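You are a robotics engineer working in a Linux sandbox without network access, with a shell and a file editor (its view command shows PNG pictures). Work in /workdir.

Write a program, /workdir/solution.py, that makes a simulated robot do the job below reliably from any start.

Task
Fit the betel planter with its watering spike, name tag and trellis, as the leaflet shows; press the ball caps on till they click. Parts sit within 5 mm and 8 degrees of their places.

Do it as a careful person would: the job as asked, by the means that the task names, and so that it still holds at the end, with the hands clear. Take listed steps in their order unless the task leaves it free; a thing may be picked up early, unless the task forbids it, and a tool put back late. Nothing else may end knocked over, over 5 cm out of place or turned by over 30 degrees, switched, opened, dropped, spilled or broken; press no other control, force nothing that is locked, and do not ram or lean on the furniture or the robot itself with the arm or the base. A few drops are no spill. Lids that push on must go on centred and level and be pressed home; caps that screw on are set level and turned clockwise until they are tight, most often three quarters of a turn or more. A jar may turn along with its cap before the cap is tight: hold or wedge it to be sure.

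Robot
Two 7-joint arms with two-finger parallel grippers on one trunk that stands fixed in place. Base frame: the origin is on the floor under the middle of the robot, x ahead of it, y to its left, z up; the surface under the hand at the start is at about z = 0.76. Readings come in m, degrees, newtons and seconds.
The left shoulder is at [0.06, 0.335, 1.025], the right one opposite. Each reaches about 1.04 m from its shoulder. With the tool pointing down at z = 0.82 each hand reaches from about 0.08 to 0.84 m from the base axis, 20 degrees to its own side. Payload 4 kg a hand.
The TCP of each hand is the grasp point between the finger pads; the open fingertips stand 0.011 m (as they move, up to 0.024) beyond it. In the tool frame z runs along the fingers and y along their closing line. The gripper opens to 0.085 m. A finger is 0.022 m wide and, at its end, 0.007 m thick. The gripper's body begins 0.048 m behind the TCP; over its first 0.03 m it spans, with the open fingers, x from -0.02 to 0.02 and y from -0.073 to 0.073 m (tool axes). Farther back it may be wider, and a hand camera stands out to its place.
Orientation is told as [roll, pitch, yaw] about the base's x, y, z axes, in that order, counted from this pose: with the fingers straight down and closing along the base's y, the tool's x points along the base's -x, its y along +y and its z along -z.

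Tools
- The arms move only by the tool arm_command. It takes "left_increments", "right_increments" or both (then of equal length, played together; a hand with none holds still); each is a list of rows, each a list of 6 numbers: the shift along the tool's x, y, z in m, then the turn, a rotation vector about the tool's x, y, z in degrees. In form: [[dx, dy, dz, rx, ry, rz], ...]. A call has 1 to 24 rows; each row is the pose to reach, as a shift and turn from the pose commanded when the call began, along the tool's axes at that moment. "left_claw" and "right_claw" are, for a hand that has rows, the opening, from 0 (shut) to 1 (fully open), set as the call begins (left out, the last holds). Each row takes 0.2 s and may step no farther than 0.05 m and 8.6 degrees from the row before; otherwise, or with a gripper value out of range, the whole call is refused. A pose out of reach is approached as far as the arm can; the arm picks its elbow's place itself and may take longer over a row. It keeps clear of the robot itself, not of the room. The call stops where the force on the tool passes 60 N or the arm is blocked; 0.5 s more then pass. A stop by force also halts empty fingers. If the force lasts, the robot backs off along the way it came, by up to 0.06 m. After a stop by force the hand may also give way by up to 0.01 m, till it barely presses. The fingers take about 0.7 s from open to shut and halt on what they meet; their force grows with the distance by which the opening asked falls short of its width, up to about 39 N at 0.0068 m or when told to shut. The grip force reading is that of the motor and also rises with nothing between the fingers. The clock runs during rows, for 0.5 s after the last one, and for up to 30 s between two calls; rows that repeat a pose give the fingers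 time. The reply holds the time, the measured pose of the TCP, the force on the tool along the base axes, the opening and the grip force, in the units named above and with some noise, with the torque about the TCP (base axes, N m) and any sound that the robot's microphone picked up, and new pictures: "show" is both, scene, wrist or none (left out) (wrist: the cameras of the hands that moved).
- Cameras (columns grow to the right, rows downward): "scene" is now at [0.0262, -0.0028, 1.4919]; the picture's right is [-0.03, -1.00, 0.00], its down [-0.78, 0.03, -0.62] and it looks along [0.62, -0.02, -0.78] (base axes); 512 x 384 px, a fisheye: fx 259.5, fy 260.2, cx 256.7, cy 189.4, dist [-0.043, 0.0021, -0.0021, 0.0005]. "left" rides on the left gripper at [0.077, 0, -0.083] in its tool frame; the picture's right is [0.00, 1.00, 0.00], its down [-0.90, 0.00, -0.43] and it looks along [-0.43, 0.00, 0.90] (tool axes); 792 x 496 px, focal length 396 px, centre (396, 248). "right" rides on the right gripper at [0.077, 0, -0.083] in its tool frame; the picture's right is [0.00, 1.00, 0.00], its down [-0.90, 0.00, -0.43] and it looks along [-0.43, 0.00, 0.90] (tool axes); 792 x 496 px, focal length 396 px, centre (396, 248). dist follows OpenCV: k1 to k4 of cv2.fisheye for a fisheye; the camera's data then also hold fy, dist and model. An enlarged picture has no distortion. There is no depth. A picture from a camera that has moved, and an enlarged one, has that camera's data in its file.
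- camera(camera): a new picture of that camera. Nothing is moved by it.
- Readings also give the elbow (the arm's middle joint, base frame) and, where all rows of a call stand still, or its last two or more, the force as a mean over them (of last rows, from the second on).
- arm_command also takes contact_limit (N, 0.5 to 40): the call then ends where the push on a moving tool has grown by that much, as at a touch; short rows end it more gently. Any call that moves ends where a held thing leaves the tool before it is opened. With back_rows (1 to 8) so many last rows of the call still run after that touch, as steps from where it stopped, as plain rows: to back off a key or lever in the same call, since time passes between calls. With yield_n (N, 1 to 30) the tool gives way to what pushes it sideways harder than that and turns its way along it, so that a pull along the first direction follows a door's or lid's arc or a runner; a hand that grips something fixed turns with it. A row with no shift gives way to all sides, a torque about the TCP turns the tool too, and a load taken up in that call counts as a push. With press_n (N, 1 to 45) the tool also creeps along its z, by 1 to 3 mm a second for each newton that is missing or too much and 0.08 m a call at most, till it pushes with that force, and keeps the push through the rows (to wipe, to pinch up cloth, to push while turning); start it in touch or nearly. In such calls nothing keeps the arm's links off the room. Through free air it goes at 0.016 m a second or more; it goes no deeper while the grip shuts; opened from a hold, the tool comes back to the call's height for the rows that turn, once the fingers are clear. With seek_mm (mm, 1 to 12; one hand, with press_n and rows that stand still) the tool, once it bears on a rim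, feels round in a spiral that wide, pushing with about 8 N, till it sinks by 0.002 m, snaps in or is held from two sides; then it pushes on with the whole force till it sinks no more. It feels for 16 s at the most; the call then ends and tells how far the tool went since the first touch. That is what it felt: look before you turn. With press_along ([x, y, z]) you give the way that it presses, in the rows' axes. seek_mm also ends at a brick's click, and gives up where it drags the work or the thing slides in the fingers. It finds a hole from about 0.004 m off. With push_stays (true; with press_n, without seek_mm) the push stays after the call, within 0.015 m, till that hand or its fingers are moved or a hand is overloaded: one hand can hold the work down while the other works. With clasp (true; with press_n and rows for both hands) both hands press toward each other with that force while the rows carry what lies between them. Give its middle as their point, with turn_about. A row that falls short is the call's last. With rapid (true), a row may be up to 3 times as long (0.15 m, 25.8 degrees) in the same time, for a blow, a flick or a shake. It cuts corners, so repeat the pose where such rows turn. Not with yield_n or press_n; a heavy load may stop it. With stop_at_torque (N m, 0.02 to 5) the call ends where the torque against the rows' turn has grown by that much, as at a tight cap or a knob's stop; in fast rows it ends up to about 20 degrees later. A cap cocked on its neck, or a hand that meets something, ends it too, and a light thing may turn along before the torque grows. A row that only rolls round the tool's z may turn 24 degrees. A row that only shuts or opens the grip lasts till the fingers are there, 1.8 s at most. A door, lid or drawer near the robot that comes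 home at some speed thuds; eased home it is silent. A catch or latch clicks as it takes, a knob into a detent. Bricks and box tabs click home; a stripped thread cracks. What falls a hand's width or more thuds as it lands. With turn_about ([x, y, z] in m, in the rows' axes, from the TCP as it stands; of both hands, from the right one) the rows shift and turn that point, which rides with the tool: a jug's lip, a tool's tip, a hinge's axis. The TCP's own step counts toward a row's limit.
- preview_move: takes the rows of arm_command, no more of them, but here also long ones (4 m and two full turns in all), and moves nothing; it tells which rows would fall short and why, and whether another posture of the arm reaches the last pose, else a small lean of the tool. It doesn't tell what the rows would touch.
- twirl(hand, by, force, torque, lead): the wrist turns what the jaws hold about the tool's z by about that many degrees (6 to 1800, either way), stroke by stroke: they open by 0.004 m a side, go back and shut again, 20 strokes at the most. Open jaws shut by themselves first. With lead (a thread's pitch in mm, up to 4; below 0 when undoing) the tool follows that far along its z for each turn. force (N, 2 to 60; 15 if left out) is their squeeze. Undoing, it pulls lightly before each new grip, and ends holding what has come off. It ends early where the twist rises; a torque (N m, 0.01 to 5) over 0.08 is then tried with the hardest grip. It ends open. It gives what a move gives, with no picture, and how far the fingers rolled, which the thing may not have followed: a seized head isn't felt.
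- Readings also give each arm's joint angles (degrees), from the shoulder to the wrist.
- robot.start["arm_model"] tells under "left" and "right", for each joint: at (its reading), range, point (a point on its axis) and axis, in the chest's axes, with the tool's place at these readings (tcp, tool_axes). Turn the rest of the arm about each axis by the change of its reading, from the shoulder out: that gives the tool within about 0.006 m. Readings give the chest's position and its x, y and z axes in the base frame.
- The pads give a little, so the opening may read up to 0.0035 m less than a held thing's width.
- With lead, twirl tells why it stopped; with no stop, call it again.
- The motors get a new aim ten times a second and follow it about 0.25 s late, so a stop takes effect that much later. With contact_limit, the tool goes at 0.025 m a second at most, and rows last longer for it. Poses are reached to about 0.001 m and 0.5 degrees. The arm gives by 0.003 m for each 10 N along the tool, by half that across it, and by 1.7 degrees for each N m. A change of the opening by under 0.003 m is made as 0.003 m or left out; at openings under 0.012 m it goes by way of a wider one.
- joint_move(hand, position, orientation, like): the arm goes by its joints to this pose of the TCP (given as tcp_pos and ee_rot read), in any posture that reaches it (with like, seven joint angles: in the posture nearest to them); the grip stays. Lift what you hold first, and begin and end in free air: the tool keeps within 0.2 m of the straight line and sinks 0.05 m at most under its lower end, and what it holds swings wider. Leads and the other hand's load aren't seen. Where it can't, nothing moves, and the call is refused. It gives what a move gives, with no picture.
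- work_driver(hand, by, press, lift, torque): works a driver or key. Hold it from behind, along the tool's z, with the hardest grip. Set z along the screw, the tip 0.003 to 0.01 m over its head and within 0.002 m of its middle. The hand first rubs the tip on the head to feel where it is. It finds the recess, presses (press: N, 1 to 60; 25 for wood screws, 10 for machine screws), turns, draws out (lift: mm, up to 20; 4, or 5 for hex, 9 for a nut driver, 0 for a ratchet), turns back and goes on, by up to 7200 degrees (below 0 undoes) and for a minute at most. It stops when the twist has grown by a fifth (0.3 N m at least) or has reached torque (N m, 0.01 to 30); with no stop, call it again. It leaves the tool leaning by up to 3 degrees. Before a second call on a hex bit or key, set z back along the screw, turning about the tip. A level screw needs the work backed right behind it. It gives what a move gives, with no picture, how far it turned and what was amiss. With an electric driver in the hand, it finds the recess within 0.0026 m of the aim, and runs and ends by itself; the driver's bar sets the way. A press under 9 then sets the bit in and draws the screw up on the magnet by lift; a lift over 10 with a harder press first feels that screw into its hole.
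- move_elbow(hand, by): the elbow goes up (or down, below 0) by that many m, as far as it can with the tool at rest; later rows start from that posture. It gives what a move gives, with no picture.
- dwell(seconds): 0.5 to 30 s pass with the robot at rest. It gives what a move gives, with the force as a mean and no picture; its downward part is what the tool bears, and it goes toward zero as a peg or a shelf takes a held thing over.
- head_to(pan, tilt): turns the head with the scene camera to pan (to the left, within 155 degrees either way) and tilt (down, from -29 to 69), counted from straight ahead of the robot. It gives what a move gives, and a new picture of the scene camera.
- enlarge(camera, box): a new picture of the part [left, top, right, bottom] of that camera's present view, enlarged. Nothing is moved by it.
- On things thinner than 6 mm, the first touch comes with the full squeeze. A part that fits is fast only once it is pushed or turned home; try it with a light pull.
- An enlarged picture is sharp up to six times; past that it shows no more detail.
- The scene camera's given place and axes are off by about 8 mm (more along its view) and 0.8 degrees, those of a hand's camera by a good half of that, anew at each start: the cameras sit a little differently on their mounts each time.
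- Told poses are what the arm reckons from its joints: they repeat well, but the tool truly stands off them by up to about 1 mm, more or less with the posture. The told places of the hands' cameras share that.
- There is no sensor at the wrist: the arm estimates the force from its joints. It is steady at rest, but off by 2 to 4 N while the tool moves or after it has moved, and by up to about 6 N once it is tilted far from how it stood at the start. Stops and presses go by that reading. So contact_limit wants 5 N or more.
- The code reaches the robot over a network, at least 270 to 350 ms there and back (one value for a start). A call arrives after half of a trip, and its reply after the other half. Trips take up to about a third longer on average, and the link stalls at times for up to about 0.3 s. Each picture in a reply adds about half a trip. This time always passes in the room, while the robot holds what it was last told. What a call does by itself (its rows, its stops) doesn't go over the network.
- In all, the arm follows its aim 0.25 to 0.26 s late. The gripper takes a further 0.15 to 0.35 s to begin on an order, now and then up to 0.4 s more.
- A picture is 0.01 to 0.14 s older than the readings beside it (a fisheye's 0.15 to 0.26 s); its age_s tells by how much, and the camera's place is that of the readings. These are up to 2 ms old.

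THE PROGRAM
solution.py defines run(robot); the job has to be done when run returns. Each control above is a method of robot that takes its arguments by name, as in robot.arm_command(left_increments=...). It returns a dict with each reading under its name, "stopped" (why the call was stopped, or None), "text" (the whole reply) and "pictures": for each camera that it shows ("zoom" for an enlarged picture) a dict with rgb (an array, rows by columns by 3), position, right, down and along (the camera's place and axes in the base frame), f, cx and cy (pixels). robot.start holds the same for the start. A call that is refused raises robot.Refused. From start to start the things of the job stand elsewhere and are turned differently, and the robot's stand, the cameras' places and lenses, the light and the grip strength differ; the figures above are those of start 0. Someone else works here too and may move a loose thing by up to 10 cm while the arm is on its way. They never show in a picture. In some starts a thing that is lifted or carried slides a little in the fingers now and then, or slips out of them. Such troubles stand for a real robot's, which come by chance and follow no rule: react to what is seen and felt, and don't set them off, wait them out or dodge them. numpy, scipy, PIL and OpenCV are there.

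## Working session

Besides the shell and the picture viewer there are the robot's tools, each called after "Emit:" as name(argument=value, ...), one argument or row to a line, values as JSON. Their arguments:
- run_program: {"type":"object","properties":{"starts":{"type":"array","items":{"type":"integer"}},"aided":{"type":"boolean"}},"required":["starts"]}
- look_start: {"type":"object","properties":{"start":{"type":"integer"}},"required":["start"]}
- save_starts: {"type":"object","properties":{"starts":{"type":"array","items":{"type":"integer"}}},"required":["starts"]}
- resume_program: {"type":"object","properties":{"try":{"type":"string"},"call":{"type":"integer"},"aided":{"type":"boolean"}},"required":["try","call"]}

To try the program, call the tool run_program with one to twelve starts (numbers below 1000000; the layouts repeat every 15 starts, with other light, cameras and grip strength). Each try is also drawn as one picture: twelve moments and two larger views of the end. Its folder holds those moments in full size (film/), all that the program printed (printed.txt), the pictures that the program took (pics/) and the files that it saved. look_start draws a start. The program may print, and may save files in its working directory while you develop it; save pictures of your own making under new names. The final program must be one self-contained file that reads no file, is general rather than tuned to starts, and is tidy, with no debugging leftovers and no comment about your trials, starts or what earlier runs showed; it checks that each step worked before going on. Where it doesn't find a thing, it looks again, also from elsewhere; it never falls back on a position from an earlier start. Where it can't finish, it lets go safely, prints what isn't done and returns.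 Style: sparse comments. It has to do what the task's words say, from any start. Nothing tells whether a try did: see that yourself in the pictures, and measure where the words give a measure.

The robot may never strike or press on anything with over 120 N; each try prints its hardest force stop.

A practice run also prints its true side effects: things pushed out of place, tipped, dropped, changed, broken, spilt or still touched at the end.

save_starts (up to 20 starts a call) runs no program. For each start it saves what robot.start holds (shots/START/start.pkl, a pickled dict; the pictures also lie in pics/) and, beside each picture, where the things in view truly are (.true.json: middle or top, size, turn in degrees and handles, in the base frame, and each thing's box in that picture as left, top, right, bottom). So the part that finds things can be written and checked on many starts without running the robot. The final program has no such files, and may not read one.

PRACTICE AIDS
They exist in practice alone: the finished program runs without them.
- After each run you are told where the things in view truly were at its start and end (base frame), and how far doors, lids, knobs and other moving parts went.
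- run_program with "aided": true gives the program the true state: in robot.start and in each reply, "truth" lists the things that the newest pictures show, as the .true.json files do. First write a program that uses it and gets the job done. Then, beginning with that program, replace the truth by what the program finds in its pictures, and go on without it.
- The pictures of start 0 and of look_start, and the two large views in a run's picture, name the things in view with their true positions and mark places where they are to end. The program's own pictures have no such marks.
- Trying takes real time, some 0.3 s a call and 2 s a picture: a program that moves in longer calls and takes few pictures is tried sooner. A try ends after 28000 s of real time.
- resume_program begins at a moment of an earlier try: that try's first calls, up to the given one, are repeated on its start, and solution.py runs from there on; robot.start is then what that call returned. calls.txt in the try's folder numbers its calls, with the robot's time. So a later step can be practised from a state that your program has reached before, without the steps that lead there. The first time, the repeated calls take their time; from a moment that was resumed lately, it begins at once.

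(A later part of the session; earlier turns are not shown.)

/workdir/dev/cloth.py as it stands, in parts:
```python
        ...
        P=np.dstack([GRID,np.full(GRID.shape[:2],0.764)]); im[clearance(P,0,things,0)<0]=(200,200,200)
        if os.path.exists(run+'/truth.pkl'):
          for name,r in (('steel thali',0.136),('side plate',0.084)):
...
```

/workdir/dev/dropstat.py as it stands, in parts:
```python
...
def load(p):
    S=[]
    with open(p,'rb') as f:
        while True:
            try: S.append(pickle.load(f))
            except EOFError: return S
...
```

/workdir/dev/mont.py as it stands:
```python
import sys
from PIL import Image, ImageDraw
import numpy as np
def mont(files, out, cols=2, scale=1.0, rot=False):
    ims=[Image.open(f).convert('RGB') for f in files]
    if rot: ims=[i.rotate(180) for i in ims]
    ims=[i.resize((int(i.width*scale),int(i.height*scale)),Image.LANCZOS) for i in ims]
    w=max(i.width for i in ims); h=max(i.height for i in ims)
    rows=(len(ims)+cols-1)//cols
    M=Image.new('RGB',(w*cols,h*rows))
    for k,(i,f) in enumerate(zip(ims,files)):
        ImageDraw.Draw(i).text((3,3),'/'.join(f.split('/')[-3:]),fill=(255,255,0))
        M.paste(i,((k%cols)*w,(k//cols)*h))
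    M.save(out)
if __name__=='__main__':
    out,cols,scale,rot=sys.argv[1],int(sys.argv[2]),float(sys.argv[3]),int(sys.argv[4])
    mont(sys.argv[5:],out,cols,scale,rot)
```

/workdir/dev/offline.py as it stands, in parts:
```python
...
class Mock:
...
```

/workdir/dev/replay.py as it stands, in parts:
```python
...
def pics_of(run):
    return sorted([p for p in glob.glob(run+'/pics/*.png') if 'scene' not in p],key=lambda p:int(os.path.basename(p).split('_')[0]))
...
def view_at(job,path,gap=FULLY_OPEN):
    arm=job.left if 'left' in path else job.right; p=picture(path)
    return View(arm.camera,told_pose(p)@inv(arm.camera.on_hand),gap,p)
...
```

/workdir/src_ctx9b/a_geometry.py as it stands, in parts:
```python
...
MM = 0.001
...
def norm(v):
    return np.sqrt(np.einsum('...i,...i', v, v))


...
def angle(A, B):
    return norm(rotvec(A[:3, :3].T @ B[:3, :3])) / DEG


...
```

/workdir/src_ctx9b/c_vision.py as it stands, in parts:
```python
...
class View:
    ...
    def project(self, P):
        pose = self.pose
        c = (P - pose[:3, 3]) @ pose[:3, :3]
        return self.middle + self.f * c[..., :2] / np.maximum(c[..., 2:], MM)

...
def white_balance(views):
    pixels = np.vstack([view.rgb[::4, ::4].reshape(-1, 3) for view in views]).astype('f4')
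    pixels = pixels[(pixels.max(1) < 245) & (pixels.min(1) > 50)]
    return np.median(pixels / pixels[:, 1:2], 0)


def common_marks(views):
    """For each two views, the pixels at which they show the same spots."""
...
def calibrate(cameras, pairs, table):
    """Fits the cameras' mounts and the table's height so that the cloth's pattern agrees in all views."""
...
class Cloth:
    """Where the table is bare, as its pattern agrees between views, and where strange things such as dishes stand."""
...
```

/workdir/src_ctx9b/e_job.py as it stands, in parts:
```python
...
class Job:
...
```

View /tmp/s.png

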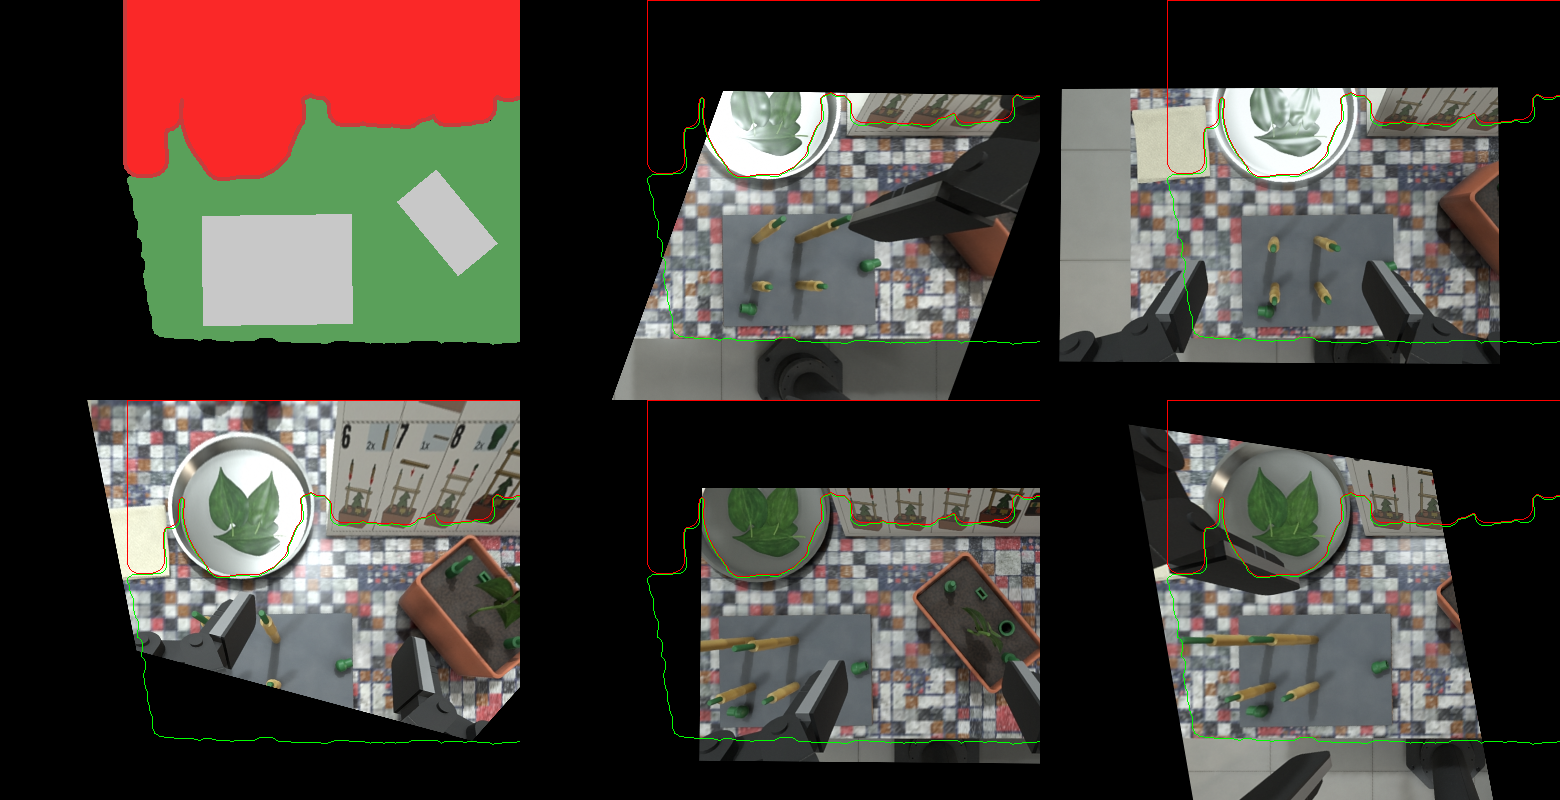

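```bash
cd /workdir && python - <<'E'
import json,glob,re
R='/workdir/runs/041_start1027'
pics=sorted(glob.glob(R+'/pics/*.png'),key=lambda p:int(p.split('/')[-1].split('_')[0]))
for p in pics[13:75]:
    j=json.load(open(p[:-3]+'json')); n=p.split('/')[-1]
    print(n[:-4],[round(x,2) for x in j['position']],end=' | ')
print()
import itertools
calls=[l.split() for l in open(R+'/calls.txt')]
print(' '.join(f"{k[0]}{'' if k!='arm_command' else ''}{len(g)}@{g[0][0]}" for k,g in ((k,list(g)) for k,g in itertools.groupby(calls,key=lambda c:c[3])) if len(g)>5))
E
```

```text
055_right [0.56, -0.11, 0.98] | 057_right [0.62, -0.07, 0.98] | 060_right [0.6, -0.1, 0.94] | 069_right [0.46, 0.12, 0.98] | 071_right [0.52, 0.17, 0.98] | 073_right [0.51, 0.13, 0.97] | 079_right [0.49, 0.14, 0.97] | 085_right [0.58, -0.29, 1.05] | 088_right [0.65, -0.29, 1.05] | 090_right [0.62, -0.28, 1.0] | 098_right [0.56, 0.11, 1.04] | 101_right [0.55, 0.01, 1.04] | 163_right [0.56, 0.11, 1.04] | 165_right [0.55, 0.01, 1.04] | 227_right [0.56, 0.11, 1.04] | 229_right [0.55, 0.01, 1.04] | 289_right [0.56, 0.11, 1.04] | 291_right [0.55, 0.01, 1.04] | 350_right [0.56, 0.11, 1.04] | 352_right [0.55, 0.01, 1.04] | 411_right [0.56, 0.11, 1.04] | 413_right [0.55, 0.01, 1.04] | 471_right [0.56, 0.11, 1.04] | 473_right [0.55, 0.01, 1.04] | 532_right [0.56, 0.11, 1.04] | 534_right [0.55, 0.01, 1.04] | 592_right [0.56, 0.11, 1.04] | 594_right [0.55, 0.01, 1.04] | 651_right [0.56, 0.11, 1.04] | 653_right [0.55, 0.01, 1.04] | 711_right [0.56, 0.11, 1.04] | 713_right [0.55, 0.01, 1.04] | 770_right [0.56, 0.11, 1.04] | 773_right [0.55, 0.01, 1.04] | 
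a53@80 a53@138 a53@196 a53@254 a53@312 a53@370 a53@428 a53@486 a53@544 a53@602 a53@660 a56@718
```

View /workdir/runs/041_start1027/film.png

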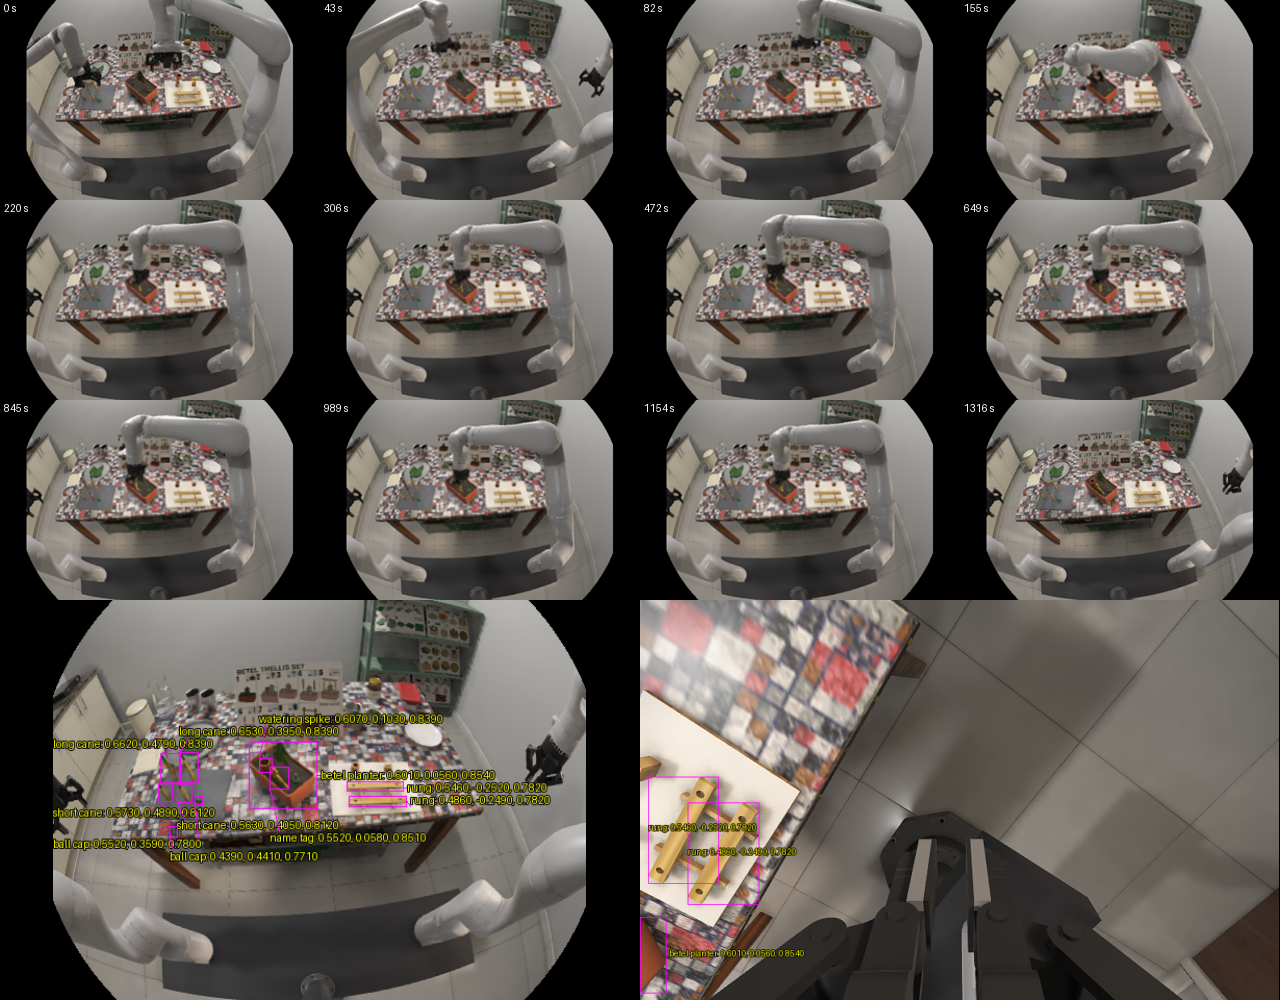

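```bash
cd /workdir/runs/041_start1027/pics && python /workdir/dev/mont.py /tmp/s.png 2 1 0 090_right.png 098_right.png 101_right.png 163_right.png 165_right.png 773_right.png; sed -n 66,100p ../calls.txt | tr '\n' ';'
```

```text
66 173.0 s camera;67 174.8 s arm_command;68 175.2 s camera;69 177.2 s arm_command;70 177.7 s camera;71 181.0 s arm_command;72 182.7 s arm_command;73 184.8 s arm_command;74 188.3 s joint_move;75 191.3 s joint_move;76 193.9 s joint_move;77 194.3 s camera;78 196.5 s arm_command;79 196.9 s camera;80 199.0 s arm_command;81 200.1 s arm_command;82 202.3 s arm_command;83 203.4 s arm_command;84 204.5 s arm_command;85 206.8 s arm_command;86 207.8 s arm_command;87 208.9 s arm_command;88 211.2 s arm_command;89 212.2 s arm_command;90 213.3 s arm_command;91 215.7 s arm_command;92 216.8 s arm_command;93 217.9 s arm_command;94 220.2 s arm_command;95 221.3 s arm_command;96 222.3 s arm_command;97 224.8 s arm_command;98 225.9 s arm_command;99 226.9 s arm_command;100 229.2 s arm_command;
```

View /tmp/s.png

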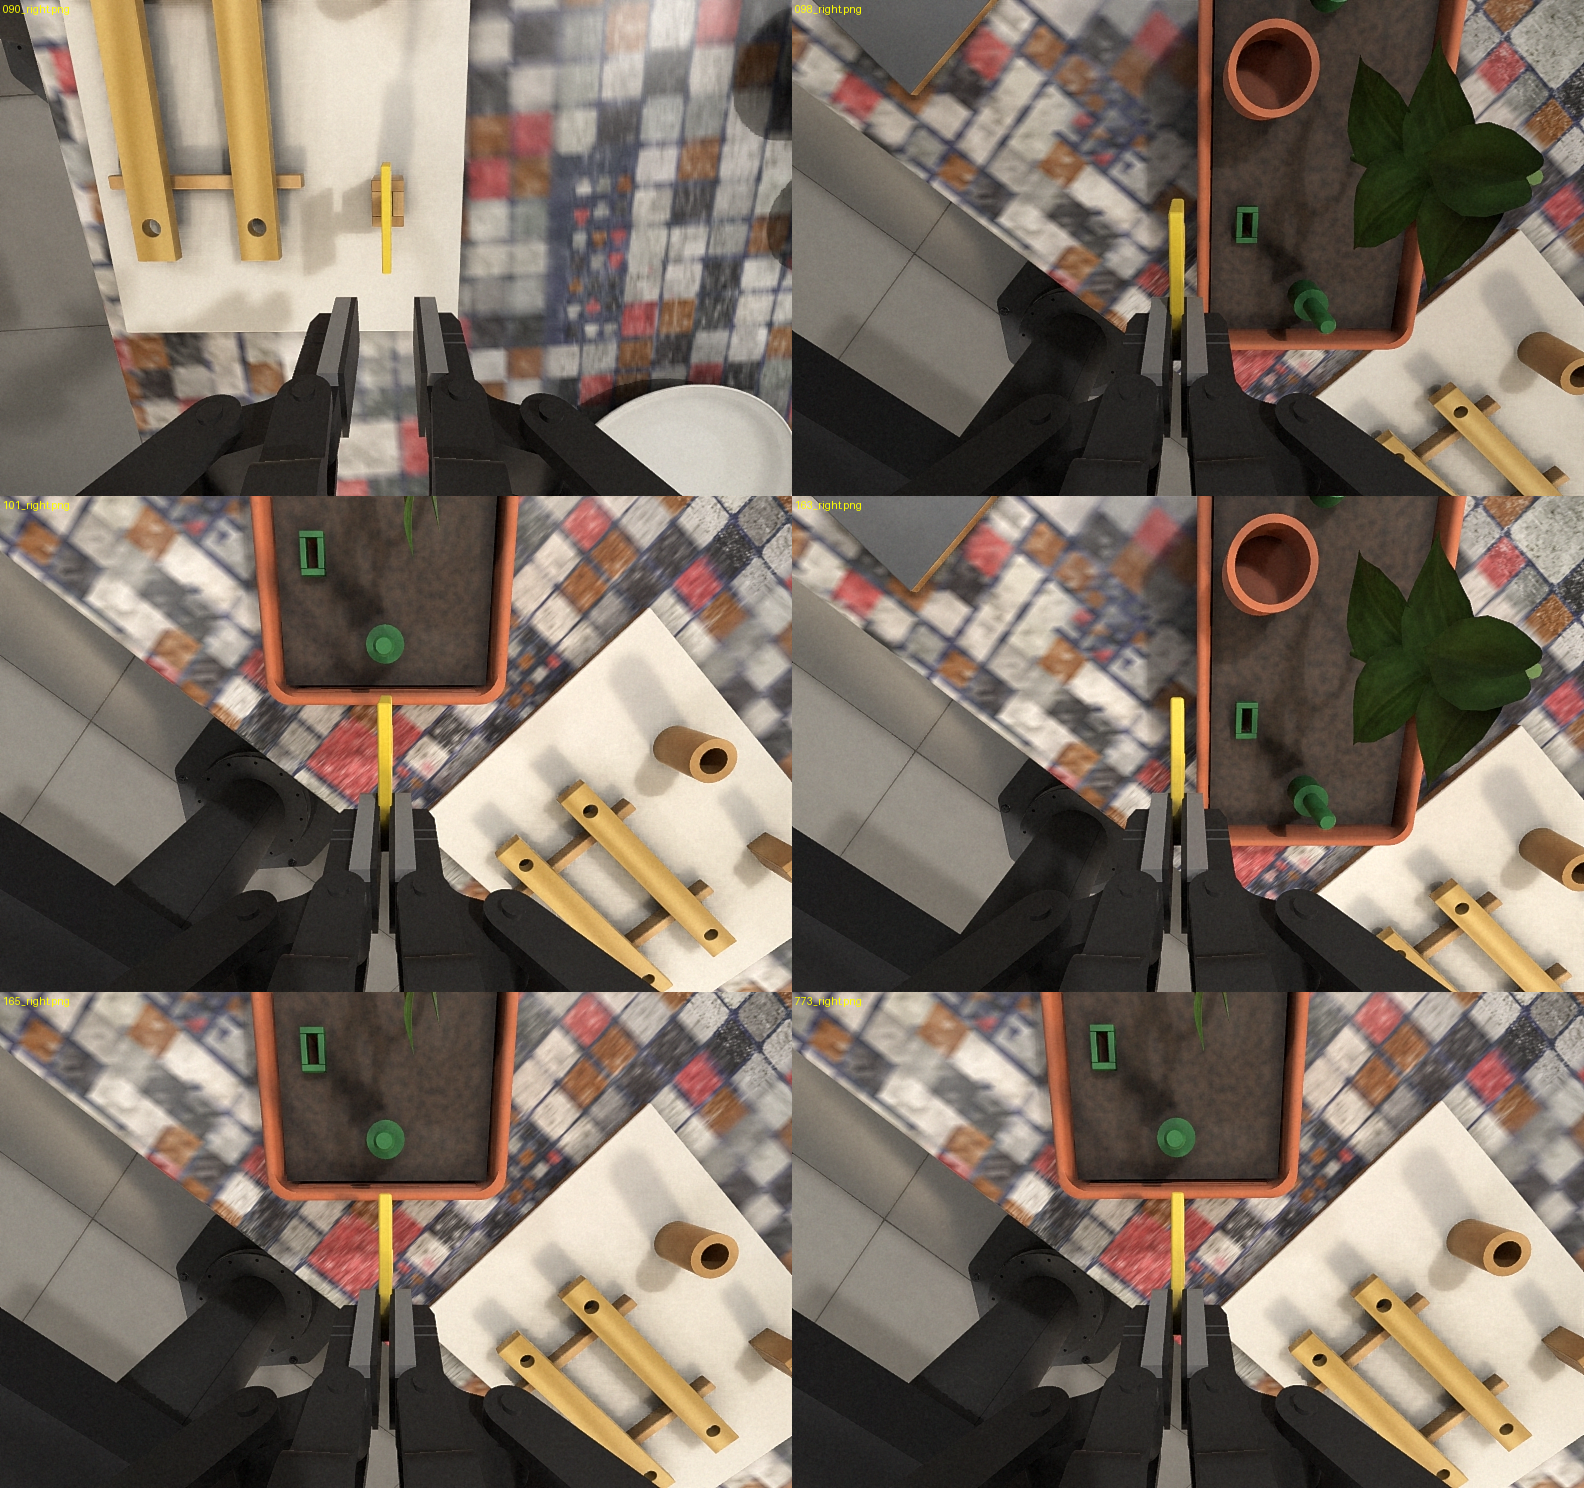

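```bash
cd /workdir && cp solution.py /tmp/final041.py && cat > solution.py <<'E'
import numpy as np
from scipy.spatial.transform import Rotation
def show(r,name):
    print(name,r['time'],r['right_tcp_pos'],r['right_ee_rot'],r['right_force'],r['right_moment'],r['right_finger_gap'],(r['stopped'] or '')[:90])
def tag(robot):
    r=robot.camera(camera='right')
    for t in r.get('truth',[]):
        if 'tag' in t['name'] or 'planter' in t['name']: print({k:t[k] for k in t if k in('name','centre','yaw','tilt')})
def run(robot):
    r=robot.start; show(r,'start'); tag(robot)
    R=Rotation.from_euler('xyz',r['right_ee_rot'],degrees=True).as_matrix()@np.diag([-1,1,-1])
    down=-R[2]
    def go(mm,n,**k):
        r=robot.arm_command(right_increments=[[*(down*mm*0.001*(i+1)/n),0,0,0] for i in range(n)],**k); show(r,f'go {mm} {k}')
    show(robot.dwell(seconds=1),'dwell')
    go(-12,2); tag(robot)
    for i in range(8): go(2,1)
    tag(robot)
    go(-16,2)
    go(30,20,contact_limit=6); tag(robot)
E
```

```text
(no output)
```

Emit:
resume_program(
  try="041_start1027",
  call=82,
  aided=true,
)

```text
start 1027: the program ran to its end; ended at 221 s after 16 calls; force stops 0; side effects: trellis tag is still touched; picture: runs/042_start1027/film.png
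truly, at the start (base frame, m): betel planter middle [0.6, 0.056, 0.854], turned -139.0 degrees; long cane middle [0.662, 0.479, 0.839], turned -96.0 degrees; rung middle [0.486, -0.249, 0.782], turned -93.0 degrees; short cane middle [0.573, 0.489, 0.812], turned -96.0 degrees; long cane middle [0.653, 0.395, 0.839], turned -96.0 degrees; rung middle [0.546, -0.252, 0.782], turned -93.0 degrees; short cane middle [0.563, 0.405, 0.812], turned -96.0 degrees; watering spike middle [0.661, -0.208, 0.802], turned -112.0 degrees; name tag middle [0.618, -0.316, 0.807], turned -93.0 degrees; ball cap middle [0.552, 0.359, 0.78], turned 39.0 degrees; ball cap middle [0.439, 0.441, 0.771], turned 66.0 degrees; cane board middle [0.593, 0.402, 0.775], turned -96.0 degrees; rung board middle [0.556, -0.252, 0.782], turned -93.0 degrees
truly, at the end (base frame, m): betel planter middle [0.6, 0.056, 0.854], turned -139.0 degrees; long cane middle [0.662, 0.479, 0.839], turned -96.0 degrees; rung middle [0.486, -0.249, 0.782], turned -93.0 degrees; short cane middle [0.573, 0.489, 0.812], turned -96.0 degrees; long cane middle [0.653, 0.395, 0.839], turned -96.0 degrees; rung middle [0.546, -0.252, 0.782], turned -93.0 degrees; short cane middle [0.563, 0.405, 0.812], turned -96.0 degrees; watering spike middle [0.607, 0.103, 0.839], turned -67.0 degrees; name tag middle [0.551, 0.057, 0.88], turned -139.0 degrees; ball cap middle [0.552, 0.359, 0.78], turned 39.0 degrees; ball cap middle [0.439, 0.441, 0.771], turned 66.0 degrees; rung board middle [0.556, -0.252, 0.782], turned -93.0 degrees; leaflet middle [0.921, 0.02, 0.893], turned -92.0 degrees; cane board middle [0.593, 0.402, 0.775], turned -96.0 degrees
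start 202.3 [0.5383, 0.0461, 0.935] [0.1, 9.9, -138.7] [-0.8, -1.6, 0.1] [0.18, -0.09, 0.04] 0.0039 stopped in row 7 (right hand): the force on the tool changed by as much as was asked; the 
{'name': 'betel planter', 'centre': [0.6, 0.056, 0.854], 'yaw': -139.0, 'tilt': 0}
{'name': 'name tag', 'centre': [0.551, 0.057, 0.88], 'yaw': -139.0, 'tilt': 7}
dwell 204.8 [0.5383, 0.0461, 0.935] [0.1, 9.9, -138.7] [-0.7, -1.4, -0.3] [0.17, -0.09, 0.05] 0.0039 
go -12 {} 206.0 [0.5377, 0.0456, 0.9469] [0.1, 9.9, -138.7] [-0.9, -1.8, -0.8] [0.21, -0.06, -0.11] 0.0039 
{'name': 'betel planter', 'centre': [0.6, 0.056, 0.854], 'yaw': -139.0, 'tilt': 0}
{'name': 'name tag', 'centre': [0.551, 0.057, 0.892], 'yaw': -139.0, 'tilt': 7}
go 2 {} 207.6 [0.5378, 0.0452, 0.9443] [0.1, 9.9, -138.7] [0.0, -1.7, -0.7] [0.2, 0.0, 0.02] 0.0039 
go 2 {} 208.7 [0.5379, 0.0458, 0.9425] [0.1, 9.9, -138.7] [0.6, -2.1, -0.8] [0.27, 0.04, -0.01] 0.0039 
go 2 {} 209.8 [0.5381, 0.0457, 0.9403] [0.1, 9.9, -138.7] [0.9, -2.4, -0.6] [0.33, 0.15, 0.05] 0.0039 
go 2 {} 211.0 [0.5379, 0.0458, 0.9386] [0.1, 9.9, -138.7] [0.6, -2.2, -0.2] [0.34, 0.1, 0.12] 0.0039 
go 2 {} 212.1 [0.5381, 0.0458, 0.9362] [0.1, 9.9, -138.7] [0.2, -2.1, -0.3] [0.3, 0.08, 0.04] 0.0039 
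go 2 {} 213.2 [0.5381, 0.0459, 0.9351] [0.1, 9.9, -138.7] [0.0, -1.7, 0.5] [0.22, 0.04, -0.02] 0.0039 
go 2 {} 214.2 [0.5381, 0.0459, 0.9351] [0.1, 10.0, -138.7] [-0.6, -2.3, 2.9] [0.2, 0.04, -0.01] 0.0039 
go 2 {} 215.3 [0.538, 0.046, 0.9351] [0.1, 10.0, -138.7] [-1.0, -2.8, 5.6] [0.16, 0.09, -0.01] 0.0039 
{'name': 'betel planter', 'centre': [0.6, 0.056, 0.854], 'yaw': -139.0, 'tilt': 0}
{'name': 'name tag', 'centre': [0.551, 0.057, 0.88], 'yaw': -139.0, 'tilt': 7}
go -16 {} 217.2 [0.5383, 0.0467, 0.9468] [0.1, 9.9, -138.7] [0.8, -1.8, -1.4] [0.28, 0.11, -0.01] 0.0039 
go 30 {'contact_limit': 6} 220.3 [0.5385, 0.0463, 0.9352] [0.1, 9.9, -138.7] [0.1, -0.8, 0.2] [0.04, 0.04, 0.02] 0.0039 stopped in row 11 (right hand): the force on the tool changed by as much as was asked; the
{'name': 'betel planter', 'centre': [0.6, 0.056, 0.854], 'yaw': -139.0, 'tilt': 0}
{'name': 'name tag', 'centre': [0.551, 0.057, 0.88], 'yaw': -139.0, 'tilt': 7}
```

```bash
cd /workdir && cat > solution.py <<'E'
import numpy as np
def run(robot):
    r=robot.start; print(r['time'],r['right_tcp_pos'],r['right_ee_rot'],r['right_finger_gap'],r['right_gripper_force'])
    r=robot.camera(camera='right')
    for t in r.get('truth',[]):
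        if 'tag' in t['name']: print({k:t[k] for k in t if k in('name','centre','yaw','tilt')})
E
```

```text
(no output)
```

Emit:
resume_program(
  try="041_start1027",
  call=72,
  aided=true,
)

```text
start 1027: the program ran to its end; ended at 183 s after 1 calls; force stops 0; side effects: trellis tag is still touched; picture: runs/043_start1027/film.png
truly, at the start (base frame, m): betel planter middle [0.6, 0.056, 0.854], turned -139.0 degrees; long cane middle [0.662, 0.479, 0.839], turned -96.0 degrees; rung middle [0.486, -0.249, 0.782], turned -93.0 degrees; short cane middle [0.573, 0.489, 0.812], turned -96.0 degrees; long cane middle [0.653, 0.395, 0.839], turned -96.0 degrees; rung middle [0.546, -0.252, 0.782], turned -93.0 degrees; short cane middle [0.563, 0.405, 0.812], turned -96.0 degrees; watering spike middle [0.661, -0.208, 0.802], turned -112.0 degrees; name tag middle [0.618, -0.316, 0.807], turned -93.0 degrees; ball cap middle [0.552, 0.359, 0.78], turned 39.0 degrees; ball cap middle [0.439, 0.441, 0.771], turned 66.0 degrees; cane board middle [0.593, 0.402, 0.775], turned -96.0 degrees; rung board middle [0.556, -0.252, 0.782], turned -93.0 degrees
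truly, at the end (base frame, m): betel planter middle [0.6, 0.056, 0.854], turned -139.0 degrees; long cane middle [0.662, 0.479, 0.839], turned -96.0 degrees; rung middle [0.486, -0.249, 0.782], turned -93.0 degrees; short cane middle [0.573, 0.489, 0.812], turned -96.0 degrees; long cane middle [0.653, 0.395, 0.839], turned -96.0 degrees; rung middle [0.546, -0.252, 0.782], turned -93.0 degrees; short cane middle [0.563, 0.405, 0.812], turned -96.0 degrees; watering spike middle [0.607, 0.103, 0.839], turned -67.0 degrees; name tag middle [0.618, -0.316, 0.807], turned -93.0 degrees; ball cap middle [0.552, 0.359, 0.78], turned 39.0 degrees; ball cap middle [0.439, 0.441, 0.771], turned 66.0 degrees; rung board middle [0.556, -0.252, 0.782], turned -93.0 degrees; steel cup of fennel seeds middle [0.88, -0.25, 0.78], turned -90.0 degrees; side plate middle [0.81, -0.535, 0.77], turned -90.0 degrees; steel cup of cardamom pods middle [0.915, -0.335, 0.78], turned -90.0 degrees; steel cup of rock sugar middle [0.97, -0.255, 0.78], turned -90.0 degrees
182.7 [0.617, -0.3358, 0.8556] [0.1, 10.0, -93.2] 0.0039 34.7
{'name': 'name tag', 'centre': [0.618, -0.316, 0.807], 'yaw': -93.0, 'tilt': 0}
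```

Emit:
resume_program(
  try="041_start1027",
  call=78,
  aided=true,
)

```text
start 1027: the program ran to its end; ended at 197 s after 1 calls; force stops 0; side effects: trellis tag is still touched; picture: runs/044_start1027/film.png
truly, at the start (base frame, m): betel planter middle [0.6, 0.056, 0.854], turned -139.0 degrees; long cane middle [0.662, 0.479, 0.839], turned -96.0 degrees; rung middle [0.486, -0.249, 0.782], turned -93.0 degrees; short cane middle [0.573, 0.489, 0.812], turned -96.0 degrees; long cane middle [0.653, 0.395, 0.839], turned -96.0 degrees; rung middle [0.546, -0.252, 0.782], turned -93.0 degrees; short cane middle [0.563, 0.405, 0.812], turned -96.0 degrees; watering spike middle [0.661, -0.208, 0.802], turned -112.0 degrees; name tag middle [0.618, -0.316, 0.807], turned -93.0 degrees; ball cap middle [0.552, 0.359, 0.78], turned 39.0 degrees; ball cap middle [0.439, 0.441, 0.771], turned 66.0 degrees; cane board middle [0.593, 0.402, 0.775], turned -96.0 degrees; rung board middle [0.556, -0.252, 0.782], turned -93.0 degrees
truly, at the end (base frame, m): betel planter middle [0.6, 0.056, 0.854], turned -139.0 degrees; long cane middle [0.662, 0.479, 0.839], turned -96.0 degrees; rung middle [0.486, -0.249, 0.782], turned -93.0 degrees; short cane middle [0.573, 0.489, 0.812], turned -96.0 degrees; long cane middle [0.653, 0.395, 0.839], turned -96.0 degrees; rung middle [0.546, -0.252, 0.782], turned -93.0 degrees; short cane middle [0.563, 0.405, 0.812], turned -96.0 degrees; watering spike middle [0.607, 0.103, 0.839], turned -67.0 degrees; name tag middle [0.516, -0.019, 0.896], turned -139.0 degrees; ball cap middle [0.552, 0.359, 0.78], turned 39.0 degrees; ball cap middle [0.439, 0.441, 0.771], turned 66.0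 degrees; rung board middle [0.556, -0.252, 0.782], turned -93.0 degrees; leaflet middle [0.921, 0.02, 0.893], turned -92.0 degrees
196.5 [0.501, -0.0329, 0.9452] [0.1, 9.9, -138.7] 0.0039 34.6
{'name': 'name tag', 'centre': [0.516, -0.02, 0.896], 'yaw': -139.0, 'tilt': 0}
```

```bash
cd /workdir && cp /tmp/final041.py solution.py && grep -h "INSERT tag" runs/0[23]*/log.txt | sed -E 's/.*INSERT tag (\[[^]]*\]) high ([-0-9.]+).*/\1 \2/' | awk '{h=$NF; $NF=""; print $0, (h<26.3?"in":"out")}' | sort | uniq -c | sort -rn | head -20; ls runs/*/truth.pkl | wc -l; ls runs/*/truth.pkl | tr '\n' ' ' | sed 's/runs\///g; s/\/truth.pkl//g'; python - <<'E'
import pickle
f=open('/workdir/runs/026_start60/truth.pkl','rb'); seen={}
while True:
    try: n,T=pickle.load(f)
    except EOFError: break
    for t in T: seen.setdefault(t['name'],t)
for k,t in seen.items(): print(k,t['centre'],t.get('size'),t.get('foot_top_z'))
E
```

```text
     40 [0. 0.]  in
     20 [0 0]  in
     19 [0. 0.]  out
     13 [ 0. -0.6]  out
     11 [0. 0.6]  out
      9 [ 0. -1.2]  out
      7 [0. 1.2]  out
      6 [0. 1.8]  out
      6 [0 0]  out
      5 [-4. 0.]  out
      5 [ 0. -1.8]  out
      5 [ 0. -0.6]  in
      4 [ 0 -1]  out
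      3 [4. 0.]  out
      3 [0 1]  out
      3 [-4. -0.6]  out
      2 [4. 0.]  in
      2 [4. 0.6]  out
      2 [0. 2.4]  out
      2 [0. 1.2]  in
88
015_start0 015_start4 015_start8 016_start4 017_start10 018_start10 019_start13 019_start2 019_start3 019_start5 020_start0 020_start1 020_start12 020_start4 020_start6 020_start7 020_start8 020_start9 022_start1 022_start10 022_start11 022_start12 022_start13 022_start14 022_start2 022_start7 023_start14 023_start15 023_start16 023_start18 023_start19 023_start20 023_start21 023_start22 023_start23 023_start24 023_start27 023_start29 024_start22 024_start27 024_start30 024_start31 024_start32 024_start33 024_start35 024_start37 024_start39 024_start40 024_start41 024_start43 025_start45 025_start46 025_start50 025_start54 025_start55 025_start57 026_start60 026_start61 026_start62 026_start63 026_start64 026_start65 026_start66 026_start67 026_start68 026_start70 026_start71 026_start74 027_start75 027_start76 027_start78 027_start79 027_start80 027_start83 029_start100 029_start102 029_start108 029_start110 029_start116 029_start99 030_start100 030_start102 030_start105 030_start116 031_start106 031_start109 031_start113 031_start116 betel planter [0.612, -0.053, 0.854] [0.21, 0.12, 0.187] [0.76, 0.947]
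long cane [0.615, 0.346, 0.839] [0.017, 0.017, 0.143] [0.768, 0.911]
rung [0.525, -0.373, 0.782] [0.19, 0.022, 0.008] [0.778, 0.786]
short cane [0.525, 0.348, 0.812] [0.017, 0.017, 0.089] [0.768, 0.857]
watering spike [0.45, -0.431, 0.794] [0.036, 0.036, 0.068] [0.76, 0.828]
name tag [0.664, -0.423, 0.807] [0.046, 0.004, 0.078] [0.768, 0.846]
ball cap [0.567, 0.162, 0.78] [0.023, 0.023, 0.031] [0.767, 0.793]
cane board [0.553, 0.263, 0.775] [0.3, 0.22, 0.03] [0.76, 0.79]
rung board [0.595, -0.368, 0.782] [0.3, 0.22, 0.045] [0.76, 0.805]
fresh betel leaf [0.821, 0.354, 0.765] None None
napkin [0.81, 0.585, 0.762] None None
steel thali [0.87, 0.36, 0.771] [0.278, 0.271, 0.023] [0.76, 0.783]
leaflet [0.881, -0.053, 0.893] [0.42, 0.193, 0.265] [0.76, 1.025]
steel cup of fennel seeds [0.88, -0.35, 0.78] [0.074, 0.072, 0.04] [0.76, 0.8]
steel cup of cardamom pods [0.915, -0.435, 0.78] [0.074, 0.072, 0.04] [0.76, 0.8]
side plate [0.81, -0.635, 0.77] [0.17, 0.167, 0.02] [0.76, 0.78]
steel cup of rock sugar [0.97, -0.355, 0.78] [0.074, 0.072, 0.04] [0.76, 0.8]
```

```bash
cd /workdir && cat > dev/dish.py <<'E'
exec(open('/workdir/dev/replay.py').read())
from scipy.signal import fftconvolve
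def truth_of(run):
    out={}
    if os.path.exists(run+'/truth.pkl'):
        f=open(run+'/truth.pkl','rb')
        while True:
            try: n,T=pickle.load(f)
            except EOFError: break
            for t in T: out.setdefault(t['name'],t)
    return out
def calibrated(run):
    cache='/tmp/cal_'+os.path.basename(run)+'.pkl'
    job=Job(Mock(0)); P=[p for p in pics_of(run) if not os.path.basename(p).startswith('000')]
    views=[view_at(job,p) for p in P[:10]]
    for arm in job.arms: arm.camera.white=white_balance([v for v in views if v.camera is arm.camera])
    if os.path.exists(cache): table,mounts=pickle.load(open(cache,'rb'))
    else:
        table=calibrate([a.camera for a in job.arms],common_marks(views),0.76); mounts=[a.camera.mount for a in job.arms]; pickle.dump((table,mounts),open(cache,'wb'))
    for a,m in zip(job.arms,mounts): a.camera.mount=m
    return views,table
def scores(views,table,h=21*MM):
    cells=np.moveaxis(np.indices((400,900)),0,-1); P=np.dstack([Cloth.CORNER+Cloth.CELL*cells,np.full(cells.shape[:2],table+h)])
    field=weight=0
    for view in views:
        pixels=view.project(P).astype('f4')
        top=np.log(cv2.remap(view.image,pixels,None,cv2.INTER_LINEAR).sum(2)+30)
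        inside=(np.abs(pixels-view.middle)<view.middle-12).all(2)
        a,b=np.gradient(top); g=(a+1j*b)**2
        field=field+g/(np.abs(g)+0.03**2)*inside; weight=weight+inside
    field=field/(weight+0.5)
    ring=np.add.outer(np.arange(-85,86),1j*np.arange(-85,86)); R=np.arange(30,80); S=[]
    for r in R:
        on=np.maximum(1-np.abs(np.abs(ring)-r),0)
        S.append(fftconvolve(field,on*np.exp(-2j*np.angle(ring)),'same').real/on.sum())
    return np.array(S),R,field
if __name__=='__main__':
    for run in sys.argv[1:]:
        views,table=calibrated(run); T=truth_of(run); t0=time.time(); S,R,field=scores(views,table); best=S.max(0); out=[]
        for _ in range(4):
            i,j=np.unravel_index(best.argmax(),best.shape); xy=Cloth.CORNER+Cloth.CELL*np.array([i,j]); k=S[:,i,j].argmax()
            name=next((f"{n[-5:]} d{((xy-T[n]['centre'][:2])/MM).round()}" for n in('steel thali','side plate') if n in T and norm(xy-T[n]['centre'][:2])<.04),f'?{xy.round(2)}')
            outer=R[np.flatnonzero(S[:,i,j]>0.6*S[k,i,j])[-1]]*2
            out.append(f"{best[i,j]:.2f} r{R[k]*2}/{outer} {name}")
            best[max(i-40,0):i+40,max(j-40,0):j+40]=0
        print(run[-3:],' | '.join(out),f'{time.time()-t0:.1f}s',flush=True)
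E
(python dev/dish.py runs/026_start6[0-5] runs/041_start1030 runs/032_start1004 > /tmp/h1.txt 2>&1 & python dev/dish.py runs/026_start6[6-8] runs/026_start7[014] runs/027_start7[89] > /tmp/h2.txt 2>&1; wait); cat /tmp/h1.txt /tmp/h2.txt
```

```text
t60 0.65 r138/142 thali d[0. 0.] | 0.61 r84/86 plate d[0. 1.] | 0.24 r74/78 ?[ 0.91 -0.48] | 0.23 r62/64 ?[ 0.68 -0.7 ] 2.2s
t61 0.65 r84/86 plate d[0. 1.] | 0.55 r136/142 thali d[-4. -2.] | 0.27 r64/66 ?[ 0.98 -0.56] | 0.23 r66/68 ?[1.06 0.52] 2.4s
t62 0.76 r84/86 plate d[-0.  1.] | 0.45 r120/122 thali d[-18. -12.] | 0.26 r60/64 ?[ 0.97 -0.16] | 0.23 r62/64 ?[0.69 0.6 ] 2.4s
t63 0.60 r136/140 thali d[-4.  0.] | 0.49 r84/86 plate d[-2.  3.] | 0.23 r76/80 ?[ 1.   -0.06] | 0.23 r62/66 ?[ 0.73 -0.27] 2.7s
t64 0.57 r140/142 thali d[-0.  0.] | 0.57 r84/86 plate d[-2.  1.] | 0.23 r64/66 ?[ 1.03 -0.56] | 0.22 r64/68 ?[ 0.67 -0.25] 2.7s
t65 0.70 r84/86 plate d[ 0. -1.] | 0.53 r136/142 thali d[-0. -4.] | 0.22 r62/64 ?[ 0.93 -0.1 ] | 0.22 r64/66 ?[0.7  0.72] 2.7s
030 0.66 r84/86 ?[ 0.81 -0.58] | 0.58 r138/142 ?[0.87 0.41] | 0.25 r64/66 ?[ 0.92 -0.49] | 0.24 r64/68 ?[ 0.63 -0.38] 2.8s
004 0.73 r84/86 ?[ 0.86 -0.43] | 0.48 r120/122 ?[0.9  0.55] | 0.23 r86/92 ?[0.92 0.22] | 0.21 r70/76 ?[0.55 0.4 ] 2.4s
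t66 0.74 r84/86 plate d[0. 1.] | 0.51 r136/138 thali d[-4. -2.] | 0.25 r60/62 ?[ 0.92 -0.16] | 0.23 r60/62 ?[ 0.96 -0.24] 2.4s
t67 0.68 r84/86 plate d[-2.  3.] | 0.54 r136/142 thali d[-2. -4.] | 0.23 r62/64 ?[ 1.08 -0.57] | 0.22 r60/62 ?[ 0.98 -0.55] 2.6s
t68 0.64 r84/86 plate d[-2. -1.] | 0.56 r134/142 thali d[-4. -4.] | 0.25 r62/66 ?[ 0.92 -0.49] | 0.22 r64/66 ?[ 0.98 -0.61] 2.5s
t70 0.61 r84/86 plate d[0. 1.] | 0.55 r138/142 thali d[ 0. -2.] | 0.24 r64/66 ?[ 0.98 -0.61] | 0.23 r66/68 ?[ 0.63 -0.38] 2.3s
t71 0.72 r84/86 plate d[0. 1.] | 0.51 r136/138 thali d[-2. -0.] | 0.27 r60/62 ?[0.87 0.48] | 0.23 r60/62 ?[ 0.91 -0.24] 2.3s
t74 0.74 r84/86 plate d[0. 1.] | 0.49 r136/138 thali d[-6. -0.] | 0.24 r86/90 ?[0.92 0.22] | 0.23 r72/74 ?[0.55 0.4 ] 2.9s
t78 0.63 r134/140 ?[0.96 0.41] | 0.54 r84/86 plate d[-0.  1.] | 0.24 r76/80 ?[ 1.   -0.06] | 0.22 r62/64 ?[ 0.73 -0.27] 4.2s
t79 0.65 r84/86 plate d[-2.  1.] | 0.58 r138/140 thali d[-2.  0.] | 0.24 r60/64 ?[0.92 0.38] | 0.23 r64/66 ?[ 1.03 -0.56] 2.2s
```

```bash
cd /workdir && cat > /tmp/t.py <<'E'
exec(open('/workdir/dev/dish.py').read().split("\nif __name__")[0])
for run in sys.argv[1:]:
    views,table=calibrated(run); T=truth_of(run) or truth_of('runs/026_start%d'%(60+int(run.split('start')[1])%15)); out=[]
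    if 'steel thali' not in T: T=truth_of('runs/026_start%d'%(60+int(run.split('start')[1])%15))
    S,R,field=scores(views,table)
    for power in (0.5,1):
        W=S*((R/68)**power)[:,None,None]; best=W.max(0)
        for _ in range(3):
            i,j=np.unravel_index(best.argmax(),best.shape); xy=Cloth.CORNER+Cloth.CELL*np.array([i,j]); k=W[:,i,j].argmax()
            n=next((n for n in('steel thali','side plate') if n in T and norm(xy-T[n]['centre'][:2])<.04),None); e=''
            if n:
                a=np.radians(np.arange(120,271,10))*np.sign(xy[1]); ring=T[n]['centre'][:2]+np.c_[np.cos(a),np.sin(a)]*(.1375 if 'th' in n else .0845)
                d=(norm(ring-xy)-R[k]*2*MM)/MM; e=f'{n[-5:]} out {d.min():.0f}..{d.max():.0f}'
            out.append(f"{best[i,j]:.2f} r{R[k]*2} {e}"); best[max(i-40,0):i+40,max(j-40,0):j+40]=0
        out.append('  ')
    print(run[-3:],' | '.join(out),flush=True)
E
(python /tmp/t.py runs/026_start6[0-5] runs/041_start1030 runs/032_start1004 > /tmp/h1.txt 2>&1 & python /tmp/t.py runs/026_start6[6-8] runs/026_start7[014] runs/027_start7[89] > /tmp/h2.txt 2>&1; wait); cat /tmp/h1.txt /tmp/h2.txt
```

```text
t60 0.65 r138 thali out -1..-0 | 0.48 r84 plate out -0..1 | 0.18 r74  |    | 0.66 r138 thali out -1..-0 | 0.38 r84 plate out -0..1 | 0.18 r156  |   
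t61 0.55 r136 thali out -3..1 | 0.51 r84 plate out -0..1 | 0.19 r64  |    | 0.55 r136 thali out -3..1 | 0.40 r84 plate out -0..1 | 0.18 r158  |   
t62 0.60 r84 plate out -0..1 | 0.43 r120 thali out -4..21 | 0.20 r158  |    | 0.47 r84 plate out -0..1 | 0.42 r136 thali out -3..2 | 0.21 r158  |   
t63 0.60 r136 thali out -3..2 | 0.38 r84 plate out -3..2 | 0.19 r154  |    | 0.60 r136 thali out -3..2 | 0.30 r84 plate out -3..2 | 0.20 r154  |   
t64 0.58 r140 thali out -3..-2 | 0.45 r84 plate out -2..0 | 0.19 r152  |    | 0.59 r140 thali out -3..-2 | 0.35 r84 plate out -2..0 | 0.20 r152  |   
t65 0.55 r84 plate out -0..2 | 0.53 r136 thali out -2..5 | 0.17 r154  |    | 0.53 r136 thali out -2..5 | 0.43 r84 plate out -0..2 | 0.19 r154  |   
030 0.58 r138 thali out -1..-0 | 0.52 r84 plate out -0..1 | 0.20 r114  |    | 0.58 r138 thali out -1..-0 | 0.41 r84 plate out -0..1 | 0.18 r134  |   
004 0.57 r84 plate out -2..0 | 0.47 r132 thali out 3..6 | 0.18 r86  |    | 0.46 r132 thali out 3..6 | 0.45 r84 plate out -2..0 | 0.18 r156  |   
t66 0.58 r84 plate out -0..1 | 0.51 r136 thali out -3..1 | 0.20 r134  |    | 0.51 r136 thali out -3..1 | 0.46 r84 plate out -0..1 | 0.20 r134  |   
t67 0.54 r138 thali out -2..-0 | 0.53 r84 plate out -3..2 | 0.16 r100  |    | 0.55 r138 thali out -2..-0 | 0.42 r84 plate out -3..2 | 0.17 r156  |   
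t68 0.56 r134 thali out -2..5 | 0.50 r84 plate out -2..2 | 0.18 r148  |    | 0.55 r136 thali out -3..1 | 0.39 r84 plate out -2..2 | 0.18 r148  |   
t70 0.55 r138 thali out -2..1 | 0.48 r84 plate out -0..1 | 0.20 r112  |    | 0.56 r138 thali out -2..1 | 0.38 r84 plate out -0..1 | 0.18 r130  |   
t71 0.56 r84 plate out -0..1 | 0.51 r136 thali out -0..2 | 0.19 r122  |    | 0.51 r136 thali out -0..2 | 0.44 r84 plate out -0..1 | 0.18 r122  |   
t74 0.58 r84 plate out -0..1 | 0.49 r136 thali out -5..2 | 0.19 r86  |    | 0.49 r136 thali out -5..2 | 0.46 r84 plate out -0..1 | 0.18 r130  |   
t78 0.62 r134 thali out -3..4 | 0.43 r84 plate out -0..1 | 0.18 r112  |    | 0.62 r134 thali out -3..4 | 0.33 r84 plate out -0..1 | 0.19 r158  |   
t79 0.59 r138 thali out -3..-0 | 0.51 r84 plate out -2..0 | 0.20 r152  |    | 0.59 r138 thali out -3..-0 | 0.40 r84 plate out -2..0 | 0.21 r152  |   
```

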